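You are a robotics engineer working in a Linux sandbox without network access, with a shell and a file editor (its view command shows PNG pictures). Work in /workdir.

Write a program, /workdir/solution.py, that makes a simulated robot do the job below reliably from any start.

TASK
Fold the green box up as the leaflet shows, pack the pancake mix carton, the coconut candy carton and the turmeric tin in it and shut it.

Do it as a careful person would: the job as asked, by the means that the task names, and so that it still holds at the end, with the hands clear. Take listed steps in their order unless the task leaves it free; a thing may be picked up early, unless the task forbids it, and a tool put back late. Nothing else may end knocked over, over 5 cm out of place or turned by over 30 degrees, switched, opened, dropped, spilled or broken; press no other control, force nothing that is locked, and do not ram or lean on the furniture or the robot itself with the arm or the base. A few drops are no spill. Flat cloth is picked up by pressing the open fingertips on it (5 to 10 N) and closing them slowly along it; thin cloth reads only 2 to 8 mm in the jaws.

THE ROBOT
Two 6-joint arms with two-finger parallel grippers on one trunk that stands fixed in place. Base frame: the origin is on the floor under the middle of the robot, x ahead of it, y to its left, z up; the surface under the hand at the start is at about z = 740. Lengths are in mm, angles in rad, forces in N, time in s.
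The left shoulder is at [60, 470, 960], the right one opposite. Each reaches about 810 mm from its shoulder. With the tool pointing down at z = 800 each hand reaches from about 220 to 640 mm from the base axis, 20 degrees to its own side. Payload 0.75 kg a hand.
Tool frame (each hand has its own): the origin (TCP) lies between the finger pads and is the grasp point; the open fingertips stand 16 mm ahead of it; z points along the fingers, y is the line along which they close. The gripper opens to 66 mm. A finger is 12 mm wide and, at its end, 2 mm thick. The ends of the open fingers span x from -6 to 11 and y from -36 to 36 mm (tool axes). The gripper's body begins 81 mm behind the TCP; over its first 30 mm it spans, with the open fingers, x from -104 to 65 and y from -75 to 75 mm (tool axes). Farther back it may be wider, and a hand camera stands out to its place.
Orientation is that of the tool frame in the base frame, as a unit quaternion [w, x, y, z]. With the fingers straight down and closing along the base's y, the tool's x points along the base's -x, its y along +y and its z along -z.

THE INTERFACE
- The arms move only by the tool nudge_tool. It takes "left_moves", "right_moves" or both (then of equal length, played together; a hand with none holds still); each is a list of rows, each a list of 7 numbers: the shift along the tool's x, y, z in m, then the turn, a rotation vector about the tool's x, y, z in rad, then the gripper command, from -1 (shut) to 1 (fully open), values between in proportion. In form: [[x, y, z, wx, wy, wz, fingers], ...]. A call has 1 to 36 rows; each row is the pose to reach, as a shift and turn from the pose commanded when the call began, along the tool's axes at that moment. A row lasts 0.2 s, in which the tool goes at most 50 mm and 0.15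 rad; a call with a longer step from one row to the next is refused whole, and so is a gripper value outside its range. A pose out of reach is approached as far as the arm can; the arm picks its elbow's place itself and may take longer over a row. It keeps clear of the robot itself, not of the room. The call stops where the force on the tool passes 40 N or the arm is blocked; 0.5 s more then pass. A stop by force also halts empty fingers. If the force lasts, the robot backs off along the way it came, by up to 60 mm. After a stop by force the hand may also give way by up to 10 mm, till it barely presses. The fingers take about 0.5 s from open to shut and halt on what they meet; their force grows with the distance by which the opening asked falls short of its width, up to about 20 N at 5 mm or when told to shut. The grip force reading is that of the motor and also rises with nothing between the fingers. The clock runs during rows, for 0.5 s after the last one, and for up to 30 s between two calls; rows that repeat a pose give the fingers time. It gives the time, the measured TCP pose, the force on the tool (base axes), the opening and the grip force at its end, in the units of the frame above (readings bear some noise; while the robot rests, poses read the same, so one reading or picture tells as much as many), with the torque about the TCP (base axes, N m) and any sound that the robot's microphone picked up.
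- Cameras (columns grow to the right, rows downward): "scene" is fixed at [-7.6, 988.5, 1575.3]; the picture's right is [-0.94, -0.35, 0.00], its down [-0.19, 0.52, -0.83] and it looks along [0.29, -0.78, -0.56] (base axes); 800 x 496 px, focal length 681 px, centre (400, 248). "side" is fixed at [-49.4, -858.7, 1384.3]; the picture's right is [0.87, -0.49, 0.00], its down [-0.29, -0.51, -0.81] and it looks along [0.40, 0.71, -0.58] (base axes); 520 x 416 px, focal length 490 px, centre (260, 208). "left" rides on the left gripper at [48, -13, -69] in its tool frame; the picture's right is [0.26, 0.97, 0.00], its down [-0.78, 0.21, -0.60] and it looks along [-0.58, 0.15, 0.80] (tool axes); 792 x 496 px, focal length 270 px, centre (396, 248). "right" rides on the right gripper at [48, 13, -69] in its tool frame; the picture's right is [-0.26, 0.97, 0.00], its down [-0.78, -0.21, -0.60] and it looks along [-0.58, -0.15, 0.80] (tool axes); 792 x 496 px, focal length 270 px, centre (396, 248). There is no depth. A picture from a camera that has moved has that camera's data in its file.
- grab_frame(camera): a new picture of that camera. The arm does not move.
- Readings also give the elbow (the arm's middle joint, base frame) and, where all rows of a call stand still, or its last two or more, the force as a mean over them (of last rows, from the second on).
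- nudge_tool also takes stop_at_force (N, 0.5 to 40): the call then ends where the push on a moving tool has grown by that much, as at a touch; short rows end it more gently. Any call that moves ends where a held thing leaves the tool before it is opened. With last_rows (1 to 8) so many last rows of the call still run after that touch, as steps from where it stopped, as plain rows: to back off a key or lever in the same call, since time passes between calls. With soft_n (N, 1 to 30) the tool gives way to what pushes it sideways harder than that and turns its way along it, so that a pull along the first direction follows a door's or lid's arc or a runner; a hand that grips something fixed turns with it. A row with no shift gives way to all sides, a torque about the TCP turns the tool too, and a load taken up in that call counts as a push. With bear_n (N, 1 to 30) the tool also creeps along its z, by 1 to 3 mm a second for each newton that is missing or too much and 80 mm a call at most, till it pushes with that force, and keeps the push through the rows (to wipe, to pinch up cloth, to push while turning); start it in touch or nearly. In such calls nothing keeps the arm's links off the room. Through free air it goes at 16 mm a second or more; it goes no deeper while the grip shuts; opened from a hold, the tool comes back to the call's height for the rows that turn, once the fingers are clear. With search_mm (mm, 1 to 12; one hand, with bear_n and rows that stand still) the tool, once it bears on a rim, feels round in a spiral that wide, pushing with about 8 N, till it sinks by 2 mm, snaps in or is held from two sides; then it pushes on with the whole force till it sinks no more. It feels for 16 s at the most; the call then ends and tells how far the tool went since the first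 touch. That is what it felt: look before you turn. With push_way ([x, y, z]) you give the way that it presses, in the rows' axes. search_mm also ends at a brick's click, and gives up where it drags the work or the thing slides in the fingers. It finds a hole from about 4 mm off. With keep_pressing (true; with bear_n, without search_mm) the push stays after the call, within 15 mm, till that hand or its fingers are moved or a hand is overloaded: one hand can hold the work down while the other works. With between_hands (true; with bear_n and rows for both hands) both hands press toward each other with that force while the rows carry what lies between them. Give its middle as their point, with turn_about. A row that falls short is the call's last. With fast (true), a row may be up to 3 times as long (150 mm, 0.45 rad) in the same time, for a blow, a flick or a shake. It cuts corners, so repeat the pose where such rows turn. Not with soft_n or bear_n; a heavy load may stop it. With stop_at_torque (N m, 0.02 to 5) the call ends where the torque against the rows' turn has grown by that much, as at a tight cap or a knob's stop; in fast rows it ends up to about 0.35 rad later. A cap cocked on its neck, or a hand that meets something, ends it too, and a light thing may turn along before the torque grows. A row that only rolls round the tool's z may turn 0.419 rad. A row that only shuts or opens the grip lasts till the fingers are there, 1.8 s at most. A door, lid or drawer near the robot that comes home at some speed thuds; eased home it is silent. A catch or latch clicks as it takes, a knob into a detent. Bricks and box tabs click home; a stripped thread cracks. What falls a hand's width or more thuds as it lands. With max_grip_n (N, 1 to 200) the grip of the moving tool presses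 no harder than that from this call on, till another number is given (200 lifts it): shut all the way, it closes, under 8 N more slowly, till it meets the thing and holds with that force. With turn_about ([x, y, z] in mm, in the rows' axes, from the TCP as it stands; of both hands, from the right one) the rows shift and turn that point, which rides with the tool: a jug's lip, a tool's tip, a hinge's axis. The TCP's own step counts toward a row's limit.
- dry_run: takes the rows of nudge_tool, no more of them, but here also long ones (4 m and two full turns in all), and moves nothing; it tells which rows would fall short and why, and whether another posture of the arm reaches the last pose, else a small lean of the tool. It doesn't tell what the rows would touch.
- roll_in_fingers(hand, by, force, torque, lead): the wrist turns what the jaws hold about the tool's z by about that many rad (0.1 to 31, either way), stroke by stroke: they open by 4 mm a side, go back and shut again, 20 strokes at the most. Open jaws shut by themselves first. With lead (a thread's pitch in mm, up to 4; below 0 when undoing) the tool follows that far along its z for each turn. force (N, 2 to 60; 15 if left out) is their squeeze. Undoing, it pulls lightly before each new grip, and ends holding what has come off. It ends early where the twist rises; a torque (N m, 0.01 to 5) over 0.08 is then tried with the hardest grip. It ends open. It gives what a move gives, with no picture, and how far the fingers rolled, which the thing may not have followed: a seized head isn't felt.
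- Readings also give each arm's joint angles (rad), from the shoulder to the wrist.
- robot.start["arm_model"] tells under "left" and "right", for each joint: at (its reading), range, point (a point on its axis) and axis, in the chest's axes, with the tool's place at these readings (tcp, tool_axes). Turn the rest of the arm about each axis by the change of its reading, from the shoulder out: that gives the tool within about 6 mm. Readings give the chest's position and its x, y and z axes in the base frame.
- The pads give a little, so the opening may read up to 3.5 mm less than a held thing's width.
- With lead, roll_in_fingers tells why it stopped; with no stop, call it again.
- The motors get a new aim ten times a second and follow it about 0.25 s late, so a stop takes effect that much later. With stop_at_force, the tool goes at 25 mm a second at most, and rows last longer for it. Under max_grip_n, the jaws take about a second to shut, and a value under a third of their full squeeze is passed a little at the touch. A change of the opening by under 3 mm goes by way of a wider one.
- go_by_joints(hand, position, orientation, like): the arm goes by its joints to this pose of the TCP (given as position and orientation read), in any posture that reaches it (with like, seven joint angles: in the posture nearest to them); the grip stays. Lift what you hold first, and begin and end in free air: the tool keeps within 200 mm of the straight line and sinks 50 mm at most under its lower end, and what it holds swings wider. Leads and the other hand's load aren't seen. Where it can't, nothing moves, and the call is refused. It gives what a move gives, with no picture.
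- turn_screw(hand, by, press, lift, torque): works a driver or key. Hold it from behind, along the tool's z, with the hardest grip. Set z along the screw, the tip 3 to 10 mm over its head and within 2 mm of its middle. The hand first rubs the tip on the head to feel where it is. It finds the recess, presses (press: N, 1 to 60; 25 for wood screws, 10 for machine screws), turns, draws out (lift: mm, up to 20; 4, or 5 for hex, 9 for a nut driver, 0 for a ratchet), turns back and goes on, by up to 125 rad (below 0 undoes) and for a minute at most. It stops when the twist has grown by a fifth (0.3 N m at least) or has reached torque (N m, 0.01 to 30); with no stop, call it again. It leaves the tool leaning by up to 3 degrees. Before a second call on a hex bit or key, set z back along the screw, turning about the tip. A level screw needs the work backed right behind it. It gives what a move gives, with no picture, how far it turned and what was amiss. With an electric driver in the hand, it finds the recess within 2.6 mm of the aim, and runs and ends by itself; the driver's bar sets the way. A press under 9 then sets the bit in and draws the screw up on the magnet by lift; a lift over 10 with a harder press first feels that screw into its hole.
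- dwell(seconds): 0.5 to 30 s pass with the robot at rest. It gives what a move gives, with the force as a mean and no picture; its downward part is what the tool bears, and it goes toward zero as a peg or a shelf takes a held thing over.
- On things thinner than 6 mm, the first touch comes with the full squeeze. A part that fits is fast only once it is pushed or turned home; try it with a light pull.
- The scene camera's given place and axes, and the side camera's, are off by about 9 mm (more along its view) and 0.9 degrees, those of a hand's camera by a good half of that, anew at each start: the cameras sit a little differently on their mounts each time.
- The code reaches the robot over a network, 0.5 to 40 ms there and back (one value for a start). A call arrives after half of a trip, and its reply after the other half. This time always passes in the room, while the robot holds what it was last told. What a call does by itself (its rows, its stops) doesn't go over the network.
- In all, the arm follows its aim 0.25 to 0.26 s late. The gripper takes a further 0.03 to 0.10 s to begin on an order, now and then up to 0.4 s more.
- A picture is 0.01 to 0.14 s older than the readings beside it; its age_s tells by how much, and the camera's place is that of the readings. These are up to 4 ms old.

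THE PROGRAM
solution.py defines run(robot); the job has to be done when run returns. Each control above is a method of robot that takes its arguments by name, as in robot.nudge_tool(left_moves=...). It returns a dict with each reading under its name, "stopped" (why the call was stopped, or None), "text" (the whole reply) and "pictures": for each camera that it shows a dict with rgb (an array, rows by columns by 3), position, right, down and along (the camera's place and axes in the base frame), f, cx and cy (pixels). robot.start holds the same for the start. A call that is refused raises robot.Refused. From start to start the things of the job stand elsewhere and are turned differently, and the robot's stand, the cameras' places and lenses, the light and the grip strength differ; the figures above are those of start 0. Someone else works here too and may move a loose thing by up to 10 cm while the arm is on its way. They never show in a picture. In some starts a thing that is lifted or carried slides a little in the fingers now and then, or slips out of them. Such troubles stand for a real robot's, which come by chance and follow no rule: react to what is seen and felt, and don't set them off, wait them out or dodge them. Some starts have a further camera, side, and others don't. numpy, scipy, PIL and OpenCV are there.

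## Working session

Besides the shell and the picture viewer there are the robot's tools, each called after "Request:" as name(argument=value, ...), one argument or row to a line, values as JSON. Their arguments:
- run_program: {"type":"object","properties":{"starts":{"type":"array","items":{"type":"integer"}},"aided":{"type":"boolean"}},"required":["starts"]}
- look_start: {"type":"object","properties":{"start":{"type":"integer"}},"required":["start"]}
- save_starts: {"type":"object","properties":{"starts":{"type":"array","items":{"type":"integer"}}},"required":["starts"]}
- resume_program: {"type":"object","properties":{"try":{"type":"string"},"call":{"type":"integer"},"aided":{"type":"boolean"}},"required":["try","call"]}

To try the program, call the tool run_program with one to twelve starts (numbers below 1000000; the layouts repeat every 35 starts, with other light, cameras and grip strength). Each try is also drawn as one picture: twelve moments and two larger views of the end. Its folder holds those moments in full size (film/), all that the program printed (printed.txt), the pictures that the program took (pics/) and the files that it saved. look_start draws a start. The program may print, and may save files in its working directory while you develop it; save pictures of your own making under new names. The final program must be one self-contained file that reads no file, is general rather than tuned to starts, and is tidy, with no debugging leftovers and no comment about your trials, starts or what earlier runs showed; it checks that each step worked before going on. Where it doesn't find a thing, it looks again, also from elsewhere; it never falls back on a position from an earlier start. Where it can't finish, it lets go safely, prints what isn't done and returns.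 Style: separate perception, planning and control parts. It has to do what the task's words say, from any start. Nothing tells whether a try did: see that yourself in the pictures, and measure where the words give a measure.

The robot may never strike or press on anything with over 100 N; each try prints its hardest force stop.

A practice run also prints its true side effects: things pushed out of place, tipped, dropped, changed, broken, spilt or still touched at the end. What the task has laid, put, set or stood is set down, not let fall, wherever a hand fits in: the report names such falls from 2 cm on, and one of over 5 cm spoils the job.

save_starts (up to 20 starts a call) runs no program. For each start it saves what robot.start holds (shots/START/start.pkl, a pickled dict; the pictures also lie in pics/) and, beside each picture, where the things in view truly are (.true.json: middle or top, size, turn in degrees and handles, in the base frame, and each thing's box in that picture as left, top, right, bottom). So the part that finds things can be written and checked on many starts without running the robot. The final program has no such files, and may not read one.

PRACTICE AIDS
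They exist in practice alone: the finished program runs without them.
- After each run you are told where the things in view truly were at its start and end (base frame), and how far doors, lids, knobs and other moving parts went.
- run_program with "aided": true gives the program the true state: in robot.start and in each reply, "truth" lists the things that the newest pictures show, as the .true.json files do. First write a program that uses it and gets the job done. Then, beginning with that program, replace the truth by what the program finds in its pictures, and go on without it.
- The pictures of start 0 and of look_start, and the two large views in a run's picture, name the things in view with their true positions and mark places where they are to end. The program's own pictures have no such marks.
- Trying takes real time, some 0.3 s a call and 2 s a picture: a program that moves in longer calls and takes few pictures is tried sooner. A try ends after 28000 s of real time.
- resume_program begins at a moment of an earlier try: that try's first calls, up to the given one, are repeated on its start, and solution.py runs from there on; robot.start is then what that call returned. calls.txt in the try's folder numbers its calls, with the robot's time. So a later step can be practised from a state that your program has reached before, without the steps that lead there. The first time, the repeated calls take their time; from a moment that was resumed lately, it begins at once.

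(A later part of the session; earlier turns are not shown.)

```bash
cd /workdir; cat src/d_control.py; cat src/a_model.py
```

```text
# =====================================================================================
# CONTROL: the two hands
# =====================================================================================

class Hand:
    """One arm's state: what it was told, what it reads, and how far its joints trail."""

    STIFFNESS = np.array([230.0, 230.0, 230.0, 115.0, 115.0, 60.0]) * 1000

    def __init__(self, name, start):
        self.name = name
        self.arm = Arm(name, start)
        self.calibration = Calibration(self.arm)
        self.read(start)
        self.told = self.aim = self.q = np.array(start["arm_model"][name]["at"])[Arm.JOINTS]
        self.way = np.zeros(6)
        self.strain = np.zeros(6)
        self.grip = 66.0
        self.trail = {1: np.array([-.003, -.009, -.007, -.005, -.002, -.005]),
                      -1: np.array([.003, .0048, .003, .005, .007, .005])}

    def read(self, reply):
        q = np.array(reply[self.name + "_joint angles"])[Arm.JOINTS]
        tcp = self.arm.tool(q)[:3, 3]
        J = self.arm.levers(q, tcp)
        self.q = q + J @ np.linalg.solve(J.T @ J + 1e5 * np.eye(3), reply[self.name + "_position"] - tcp)
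        self.force = np.array(reply[self.name + "_wrist_force"])
        self.moment = np.array(reply[self.name + "_moment"])
        self.width = reply[self.name + "_grip_width"]

    @property
    def pose(self):
        """Where the tool truly is."""
        return self.calibration.tool(self.q)

    @property
    def goal(self):
        """Where the tool was last sent."""
        return self.calibration.tool(self.aim)

    def restart_from(self, way):
        """Let the next path begin at a way point, so that the joints take up their friction as from there."""
        self.aim = self.calibration.joints(way.T, self.aim)

    def strain_for(self, q, way):
        """How far beyond their places the joints have to be told, to exert a way point's force."""
        return self.arm.levers(q, apply(self.arm.tool(q), way.at)) @ way.push / self.STIFFNESS

    def give(self, at, force):
        """How far a point of the tool yields to a force."""
        levers = self.arm.levers(self.q, apply(self.arm.tool(self.q), at))
        return levers.T @ (levers @ force / self.STIFFNESS)

    def trail_scale(self, q, way):
        """A shoulder that lifts trails in proportion to the weight that it bears."""
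        scale = np.ones(6)
        if way[1] < 0:
            scale[1] = max(self.arm.weight_torques(q)[1], 2.0)
        return scale

    def expected_trail(self, q, way):
        return np.where(way > 0, self.trail[1], np.where(way < 0, self.trail[-1], 0)) * self.trail_scale(q, way)

    def learn_trail(self, joints):
        """Take in how far the given joints trail after a move through free air."""
        seen = (self.q - self.told) / self.trail_scale(self.q, self.way)
        for j in np.flatnonzero(joints):
            self.trail[self.way[j]][j] += 0.35 * (seen[j] - self.trail[self.way[j]][j])


class Hands:
    """Moves the hands along paths of true poses, making up for the joints' friction."""

    def __init__(self, robot):
        self.robot = robot
        self.hand = {name: Hand(name, robot.start) for name in HANDS}
        self.mounts, self.heard = {}, ""

    def __getitem__(self, name):
        return self.hand[name]

    def look(self, camera):
        picture = self.robot.grab_frame(camera=camera)["pictures"][camera]
        if camera in HANDS:
            return View(picture, self[camera].calibration, self[camera].q)
        return View(picture, mount=self.mounts.get(camera))

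    def move(self, paths, step=25.0, free=True, **options):
        """Play paths (hand: list of poses or way points) together, way point by way point."""
        paths = {h: [w if isinstance(w, Way) else Way(w) for w in path] for h, path in paths.items()}
        count = max(len(path) for path in paths.values())
        now = {h: (self[h].goal, self[h].aim, self[h].grip, self[h].strain) for h in paths}
        rows = {h: [] for h in paths}
        for k in range(count):
            targets = {h: path[min(k, len(path) - 1)] for h, path in paths.items()}
            gaps = np.array([apart(now[h][0], targets[h].T) for h in paths])
            pieces = int(max(gaps[:, 0].max() / step, gaps[:, 1].max() / min(0.1, step / 120))) + 1
            for h, way in targets.items():
                start, q, grip_was, strain_was = now[h]
                grip = grip_was if way.grip is None else way.grip
                for share in np.arange(1, pieces + 1) / pieces:
                    q = self[h].calibration.joints(blend(start, way.T, share), q)
                    if q is None:
                        raise Failed(f"the {h} hand cannot reach {np.round(way.T[:3, 3])}")
                    strain = strain_was + (self[h].strain_for(q, way) - strain_was) * share
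                    rows[h].append((q, grip_was + (grip - grip_was) * share, strain))
                now[h] = (way.T, q, grip, strain)
        return self.play(rows, free, **options)

    def balls(self, name):
        return arm_balls(self[name].arm, self[name].q, self[name].grip)

    def go(self, name, way, obstacles):
        """Go to a way point through free air, around some balls and the other arm."""
        hand = self[name]
        way = way if isinstance(way, Way) else Way(way)
        grip = hand.grip if way.grip is None else way.grip
        q = hand.calibration.joints(way.T)
        if q is None:
            raise Failed(f"the {name} hand cannot reach {np.round(way.T[:3, 3])}")
        path, least = plan_route(hand.arm, hand.aim, q, max(grip, hand.grip),
                                 np.vstack([obstacles, self.balls(other(name))]))
        if least < 4:
            raise Failed(f"the {name} hand has no free way to {np.round(way.T[:3, 3])}")
        return self.play({name: [(q, grip, np.zeros(6)) for q in path]})

    def set_grip(self, name, widths, force):
        """Move the fingers alone, one opening a row, with no more than some force."""
        return self.send({name: [(self[name].told, width) for width in widths]}, max_grip_n=force)

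    def play(self, rows, free=True, slew=1.0, **options):
        """Send rows of joint angles, openings and strains, each joint told ahead by what it will trail."""
        orders, travel = {}, {}
        for h, path in rows.items():
            hand = self[h]
            orders[h], travel[h], loose, mark = [], np.zeros(6), hand.told - hand.strain, hand.aim.copy()
            lead = loose - hand.aim
            for q, grip, strain in path:
                change = q - mark
                moves = np.abs(change) > np.where(change * hand.way > 0, 0.0, 0.0015)
                way = np.where(moves, np.sign(change), hand.way)
                travel[h] = np.where(way == hand.way, travel[h], 0) + np.abs(change) * moves
                loose = np.where(moves, q - hand.expected_trail(q, way), loose)
                mark, hand.way = np.where(moves, q, mark), way
                lead = lead + np.clip(loose - q - lead, -slew, slew)
                orders[h].append((q + lead + strain, grip))
            hand.aim, hand.strain = path[-1][0], path[-1][2]
        reply = self.send(orders, **options)
        if free and not reply["stopped"]:
            for h in rows:
                if not self[h].strain.any():
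                    self[h].learn_trail((travel[h] > 0.03) & (self[h].way != 0))
        return reply

    def send(self, orders, **options):
        """Turn orders into the robot's rows, in as many calls as it takes."""
        orders = {h: [(np.clip(q, *(self[h].arm.limits + (0.003, -0.003)).T), grip) for q, grip in rows] for h, rows in orders.items()}
        names = list(orders)
        last = {h: self[h].told for h in names}
        steps = []
        for k in range(len(orders[names[0]])):
            gaps = np.array([apart(self[h].arm.tool(last[h]), self[h].arm.tool(orders[h][k][0])) for h in names])
            pieces = int(max(gaps[:, 0].max() / 46, gaps[:, 1].max() / 0.135)) + 1
            for i in range(1, pieces + 1):
                steps.append({h: (last[h] + (orders[h][k][0] - last[h]) * i / pieces, orders[h][k][1]) for h in names})
            last = {h: orders[h][k][0] for h in names}
        while steps:
            batch, moves = steps[:36], {}
            for h in batch[0]:
                back = inverse(self[h].arm.tool(self[h].told))
                shifts = [(back @ self[h].arm.tool(s[h][0]), s[h][1]) for s in batch]
                moves[h + "_moves"] = [[*map(float, D[:3, 3] / 1000), *map(float, turn_vector(D[:3, :3])),
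                                        float(np.clip(grip / 33 - 1, -1, 1))] for D, grip in shifts]
                self[h].told, self[h].grip = batch[-1][h]
            reply = self.robot.nudge_tool(**moves, **options)
            self.take(reply)
            why = reply["stopped"] or ("a pose was out of reach" if "out of reach" in reply["text"] else "")
            if why:
                print("stopped:", why, [self[h].force for h in HANDS])  # DEBUG
                holding = {h: (self[h].told, self[h].grip) for h in HANDS}
                for hand in self.hand.values():
                    hand.told = hand.q
                if "held thing left" in why:
                    done = int(re.search(r"row (\d+)", why)[1]) if "row" in why else len(batch)
                    rest = [holding | step for step in steps[min(done, len(steps) - 1):]]
                    return self.send({h: [step[h] for step in rest] for h in HANDS}, **options)
                for hand in self.hand.values():
                    hand.aim, hand.way, hand.strain = hand.q, np.zeros(6), np.zeros(6)
                raise Stopped(why)
            steps = steps[36:]
        return reply

    def dwell(self, seconds):
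        self.take(self.robot.dwell(seconds=seconds))

    def take(self, reply):
        self.reply = reply
        for hand in self.hand.values():
            hand.read(reply)
        for line in reply["text"].split("\n"):
            if "sound" in line or "click" in line or "heard" in line:
                self.heard += line + "\n"
                print("HEARD", line)  # DEBUG

    def settle(self, *names, within=0.8):
        """Take out what is left between goal and reading, in free air."""
        for _ in range(3):
            orders = {}
            for h in names:
                hand = self[h]
                distance, angle = apart(hand.pose, hand.goal)
                if distance > within or angle > 0.015:
                    miss = hand.aim - hand.q
                    moves = np.abs(miss) > np.array([.001, .001, .0015, .004, .003, .008])
                    way = np.where(moves, np.sign(miss), hand.way)
                    told = np.where(way == hand.way, hand.told + miss * moves,
                                    hand.aim - 0.9 * hand.expected_trail(hand.aim, way))
                    hand.way = way
                    orders[h] = [(told, hand.grip)]
            if not orders:
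                return
            self.send(orders)
"""Fold a mailer box with two arms, pack three goods in it and shut it."""
import re
from collections import Counter
from functools import cached_property
from itertools import product

import cv2
import numpy as np
from scipy.optimize import minimize
from scipy.spatial.distance import cdist
from scipy.spatial.transform import Rotation

# =====================================================================================
# MODELS: rigid motions, the arms and the card. Lengths in mm, angles in rad.
# =====================================================================================

HANDS = ("left", "right")
TABLE_Z = 740.0
X, Y, Z = np.eye(3)
TIP, TIP_HALF = np.array([4.0, 0.0, 16.0]), 5.1  # the middle of the fingers' ends in the tool's frame, and half their width
rad = np.radians


class Failed(Exception):
    """A step did not work and could not be put right."""


class Stopped(Failed):
    """The robot ended a move early."""


def unit(v):
    v = np.asarray(v, float)
    return v / np.linalg.norm(v)


def turn(vector):
    """Rotation matrix of a rotation vector."""
    return cv2.Rodrigues(np.asarray(vector, float))[0]


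def turn_vector(matrix):
    return Rotation.from_matrix(matrix).as_rotvec()


def pose(position=(0, 0, 0), rotation=None):
    T = np.eye(4)
    T[:3, 3] = position
    if rotation is not None:
        T[:3, :3] = rotation
    return T


def inverse(T):
    return pose(-T[:3, :3].T @ T[:3, 3], T[:3, :3].T)


def apply(T, points):
    return np.asarray(points, float) @ T[:3, :3].T + T[:3, 3]


def about(point, vector):
    """The motion that turns by a rotation vector about a point."""
    R = turn(vector)
    return pose(np.asarray(point, float) - R @ point, R)


def on_table(x, y, yaw):
    return pose((x, y, TABLE_Z), turn(Z * yaw))


def yaw_of(T):
    return np.arctan2(T[1, 0], T[0, 0])


def wrap(angle):
    return (angle + np.pi) % (2 * np.pi) - np.pi


def blend(A, B, share):
    """The pose that lies this share of the way from A to B."""
    R = A[:3, :3] @ turn(share * turn_vector(A[:3, :3].T @ B[:3, :3]))
    return pose(A[:3, 3] + share * (B[:3, 3] - A[:3, 3]), R)


def apart(A, B):
    """Distance and angle between two poses."""
    cosine = (np.trace(A[:3, :3].T @ B[:3, :3]) - 1) / 2
    return np.linalg.norm(A[:3, 3] - B[:3, 3]), np.arccos(np.clip(cosine, -1, 1))


def other(hand):
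    return "right" if hand == "left" else "left"


class Arm:
    """Kinematics of one arm. Its six joints leave out the reading that never changes."""

    JOINTS = [0, 1, 3, 4, 5, 6]
    ELBOW, FOREARM, HAND = np.array([59.55, 0.0, 300.0]), 300.0, 199.8

    def __init__(self, hand, start):
        model = start["arm_model"][hand]
        self.side = 1.0 if hand == "left" else -1.0
        self.shoulder = np.array(model["point"][1]) + np.round(start["chest position"])
        self.limits = np.array(model["range"])[self.JOINTS]

    def links(self, q):
        """Elbow, wrist, the joints' axes and the tool's pose."""
        R, axes, turned = np.eye(3), [], []
        for angle, axis in zip(q, (-self.side * Z, Y, Y, -self.side * Z, Y, -self.side * Z)):
            axes.append(R @ axis)
            R = R @ turn(axis * angle)
            turned.append(R)
        elbow = self.shoulder + turned[1] @ self.ELBOW
        wrist = elbow + self.FOREARM * turned[2][:, 2]
        return elbow, wrist, np.array(axes), pose(wrist + self.HAND * R[:, 2], R)

    def tool(self, q):
        return self.links(q)[3]

    def joints(self, T, near=None):
        """Joint angles for a tool pose with the elbow up, or None where there are none."""
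        d = T[:3, 3] - self.HAND * T[:3, 2] - self.shoulder
        upper, span = np.linalg.norm(self.ELBOW), np.linalg.norm(d)
        if not 120.0 < span < upper + self.FOREARM - 0.5:
            return None
        offset = np.arctan2(self.ELBOW[0], self.ELBOW[2])
        bend = np.arccos((span**2 - upper**2 - self.FOREARM**2) / (2 * upper * self.FOREARM))
        rise = np.arctan2(self.FOREARM * np.sin(bend), upper + self.FOREARM * np.cos(bend))
        heading = np.arctan2(d[1], d[0])
        shoulder = np.arctan2(np.hypot(d[0], d[1]), d[2]) - rise - offset
        W = (turn(Z * heading) @ turn(Y * (shoulder + bend + offset))).T @ T[:3, :3]
        roll, pitch, spin = (np.arctan2(W[1, 2], W[0, 2]), np.arccos(np.clip(W[2, 2], -1, 1)),
                             np.arctan2(W[2, 1], -W[2, 0]))
        s = -self.side
        options = [np.array([s * heading, shoulder, bend + offset, s * wrap(roll + flip), sign * pitch,
                             s * wrap(spin + flip)]) for flip, sign in ((0, 1), (np.pi, -1))]
        q = options[0] if near is None else min(options, key=lambda o: abs(o[3] - near[3]))
        return q if np.all((q > self.limits[:, 0] + 0.01) & (q < self.limits[:, 1] - 0.01)) else None

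    def levers(self, q, point):
        """How fast a point that rides on the tool moves with each joint, one row a joint."""
        elbow, wrist, axes, _ = self.links(q)
        return np.cross(axes, point - np.array([self.shoulder, self.shoulder, elbow, wrist, wrist, wrist]))

    def weight_torques(self, q):
        """Roughly what the arm's own weight asks of each joint, in N m."""
        elbow, wrist, axes, T = self.links(q)
        masses = ((1, 0.3 * self.shoulder + 0.7 * elbow, 0.79), (3, 0.38 * elbow + 0.62 * wrist, 0.73),
                  (5, apply(T, (-10.0, 0.0, -117.0)), 0.72))
        pivots = (self.shoulder, self.shoulder, elbow, wrist, wrist, wrist)
        torques = np.zeros(6)
        for link, centre, mass in masses:
            for j in range(1, link + 1):
                arm = centre - pivots[j]
                torques[j] += 0.00981 * mass * (axes[j][1] * arm[0] - axes[j][0] * arm[1])
        return torques


class Calibration:
    """How a hand and its camera truly lie, given the arm's joint readings.

    The values are six joint offsets, six sags per N m of weight, and the camera's shift and turn
    on its mount.
    """

    SPREAD = np.r_[[0.03] * 6, 1e-5, 0.002, 0.004, 0.015, 0.015, 1e-5, [4.0] * 3, [0.008] * 3]

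    def __init__(self, arm):
        self.arm = arm
        self.values = np.zeros(18)
        right, along = unit((0.2567 * arm.side, 0.9665, 0.0)), unit((-0.5774, 0.1533 * arm.side, 0.8019))
        down = unit(np.cross(along, right))
        self.mount = pose((47.8, -12.6 * arm.side, -69.4), np.array([np.cross(down, along), down, along]).T)

    def error(self, q):
        return self.values[:6] + self.values[6:12] * self.arm.weight_torques(q)

    def tool(self, q):
        return self.arm.tool(q + self.error(q))

    def camera_in_tool(self):
        return pose(self.mount[:3, 3] + self.values[12:15], turn(self.values[15:]) @ self.mount[:3, :3])

    def joints(self, T, near=None):
        """The readings at which the tool truly has this pose."""
        q = self.arm.joints(T, near)
        return None if q is None else q - self.error(q)


# The blank lies flat in the box's frame: origin under the middle of its floor, y toward the lid.
CARD = 2.9
HALF_WIDTH, HALF_DEPTH, WALL = 91.5, 96.6, 53.0
EAR_HINGE, WING_HINGE = 93.3, 87.0
TOP_HINGE, INNER_HINGE, LID_HINGE, FLAP_HINGE = -149.5, -156.3, 149.6, 332.5


class Panel:
    """One stiff piece of the blank, with the crease that joins it to its parent."""

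    def __init__(self, parent, pivot, outward, outline):
        self.parent = parent
        self.pivot = np.array([*pivot, CARD / 2])
        self.outward = np.array([*outward, 0.0])
        self.axis = np.cross(self.outward, Z)
        corners = np.array(outline, float)
        following = np.roll(corners, -1, axis=0)
        if np.sum(corners[:, 0] * following[:, 1] - corners[:, 1] * following[:, 0]) < 0:
            corners = corners[::-1]
        self.corners = np.c_[corners, np.zeros(len(corners))]
        points, normals = [], []
        for a, b in zip(self.corners, np.roll(self.corners, -1, axis=0)):
            for step in np.arange(3.0, np.linalg.norm(b - a) - 2.9, 5.0):
                points.append(a + step * unit(b - a))
                normals.append(np.cross(unit(b - a), Z))
        self.edge_points, self.edge_normals = np.array(points), np.array(normals)
        grid = np.array(list(product(*(np.arange(c.min() + 3.3, c.max(), 7.0) for c in corners.T), [CARD / 2])))
        self.face_points = grid[self.holds(grid)]

    def holds(self, points):
        """Which points of the flat blank's frame lie on this panel, by the hull of its outline."""
        hull = cv2.convexHull(self.corners[:, :2].astype(np.float32))[:, 0]
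        outward = (np.roll(hull, -1, axis=0) - hull)[:, ::-1] * (1, -1)
        return np.all(points[..., :2] @ outward.T <= np.sum(hull * outward, axis=1), axis=-1)


def make_panels():
    def both(half):
        return half + [(-x, y) for x, y in reversed(half)]

    panels = {
        "floor": Panel(None, (0, 0), (0, 1), both([(HALF_WIDTH, -HALF_DEPTH), (HALF_WIDTH, HALF_DEPTH)])),
        "front": Panel("floor", (0, -HALF_DEPTH), (0, -1), both([(91.5, -HALF_DEPTH), (91.5, TOP_HINGE)])),
        "top": Panel("front", (0, TOP_HINGE), (0, -1), both([(89.3, TOP_HINGE), (89.3, INNER_HINGE)])),
        "inner": Panel("top", (0, INNER_HINGE), (0, -1), both(
            [(89.2, INNER_HINGE), (86.4, -207.3), (68, -207.3), (66, -210.3), (35, -210.3), (33, -207.3)])),
        "back": Panel("floor", (0, HALF_DEPTH), (0, 1), both([(89.5, HALF_DEPTH), (89.5, LID_HINGE)])),
        "lid": Panel("back", (0, LID_HINGE), (0, 1), both([(WING_HINGE, LID_HINGE), (WING_HINGE, FLAP_HINGE)])),
        "flap": Panel("lid", (0, FLAP_HINGE), (0, 1), both([(82.2, FLAP_HINGE), (70, 377)])),
    }
    for s, name in ((1, "near"), (-1, "far")):
        def mirrored(outline, sy=1):
            return [(s * x, sy * y) for x, y in outline]

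        ear = [(94.0, EAR_HINGE), (143, EAR_HINGE), (143, 133.3), (133.6, 152.4), (94.0, 152.4)]
        panels[name + " side"] = Panel("floor", (s * HALF_WIDTH, 0), (s, 0), mirrored(
            [(HALF_WIDTH, -EAR_HINGE), (144.9, -EAR_HINGE), (144.9, EAR_HINGE), (HALF_WIDTH, EAR_HINGE)]))
        panels[name + " front ear"] = Panel(name + " side", (s * 118.7, -EAR_HINGE), (0, -1), mirrored(ear, -1))
        panels[name + " back ear"] = Panel(name + " side", (s * 118.7, EAR_HINGE), (0, 1), mirrored(ear))
        panels[name + " wing"] = Panel("lid", (s * WING_HINGE, 255.0), (s, 0), mirrored(
            [(WING_HINGE, 153.3), (101, 162), (113.5, 175.7), (121.8, 188.5), (129, 202.5), (129, 308.7),
             (WING_HINGE, 325.8)]))
    return panels


PANELS = make_panels()
TRAVEL = {"side": (0, 105), "ear": (-54, 108), "front": (0, 93), "top": (0, 63), "inner": (0, 72),
          "back": (0, 92), "lid": (0, 94), "wing": (0, 111), "flap": (0, 99)}


class Box:
    """Where the box lies and how far each crease is folded, from 0 when flat."""

    def __init__(self, place, angles=None):
        self.place = place
        self.angles = dict.fromkeys(PANELS, 0.0) | (angles or {})

    def folded(self, angles):
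        return Box(self.place, self.angles | angles)

    def frames(self):
        """For each panel, the motion from the flat blank's frame to the room."""
        frames = {}
        for name, panel in PANELS.items():
            before = frames[panel.parent] if panel.parent else self.place
            frames[name] = before @ about(panel.pivot, panel.axis * self.angles[name])
        return frames

    @staticmethod
    def hangs_on(name, crease):
        while name and name != crease:
            name = PANELS[name].parent
        return name is not None


def family(name):
    return [n for n in PANELS if Box.hangs_on(n, name)]


def cut_edge(name):
    """The points of a panel's outline where the card ends, and their normals."""
    panel = PANELS[name]
    beyond = panel.edge_points + 1.5 * panel.edge_normals
    joined = [n for n in PANELS if n == panel.parent or PANELS[n].parent == name]
    free = ~np.any([PANELS[n].holds(beyond) for n in joined], axis=0)
    return panel.edge_points[free], panel.edge_normals[free]


CUT_EDGES = {name: cut_edge(name) for name in PANELS}


class Good:
    """A thing to pack: its size, its colour, and its place in the box, where its length lies along y."""

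    def __init__(self, size, kind, berth, round_=False):
        self.size, self.kind, self.round = np.array(size, float), kind, round_
        self.plain = 0.38 if round_ else 0.52
        self.berth = pose((*berth, CARD), turn(Z * np.pi / 2))
        if round_:
            around = np.linspace(0, 2 * np.pi, 24, endpoint=False)
            outline = np.c_[np.cos(around), np.sin(around)]
        else:
            outline = np.array([(1, 1), (-1, 1), (-1, -1), (1, -1)])
        self.foot = np.c_[outline * self.size[:2] / 2, np.zeros(len(outline))]


GOODS = {"pancake mix carton": Good((130, 55, 24), "white", (35, 0)),
         "coconut candy carton": Good((100, 45, 20), "pink", (-39, -28)),
         "turmeric tin": Good((54, 54, 22), "orange", (-36, 58), True)}
```

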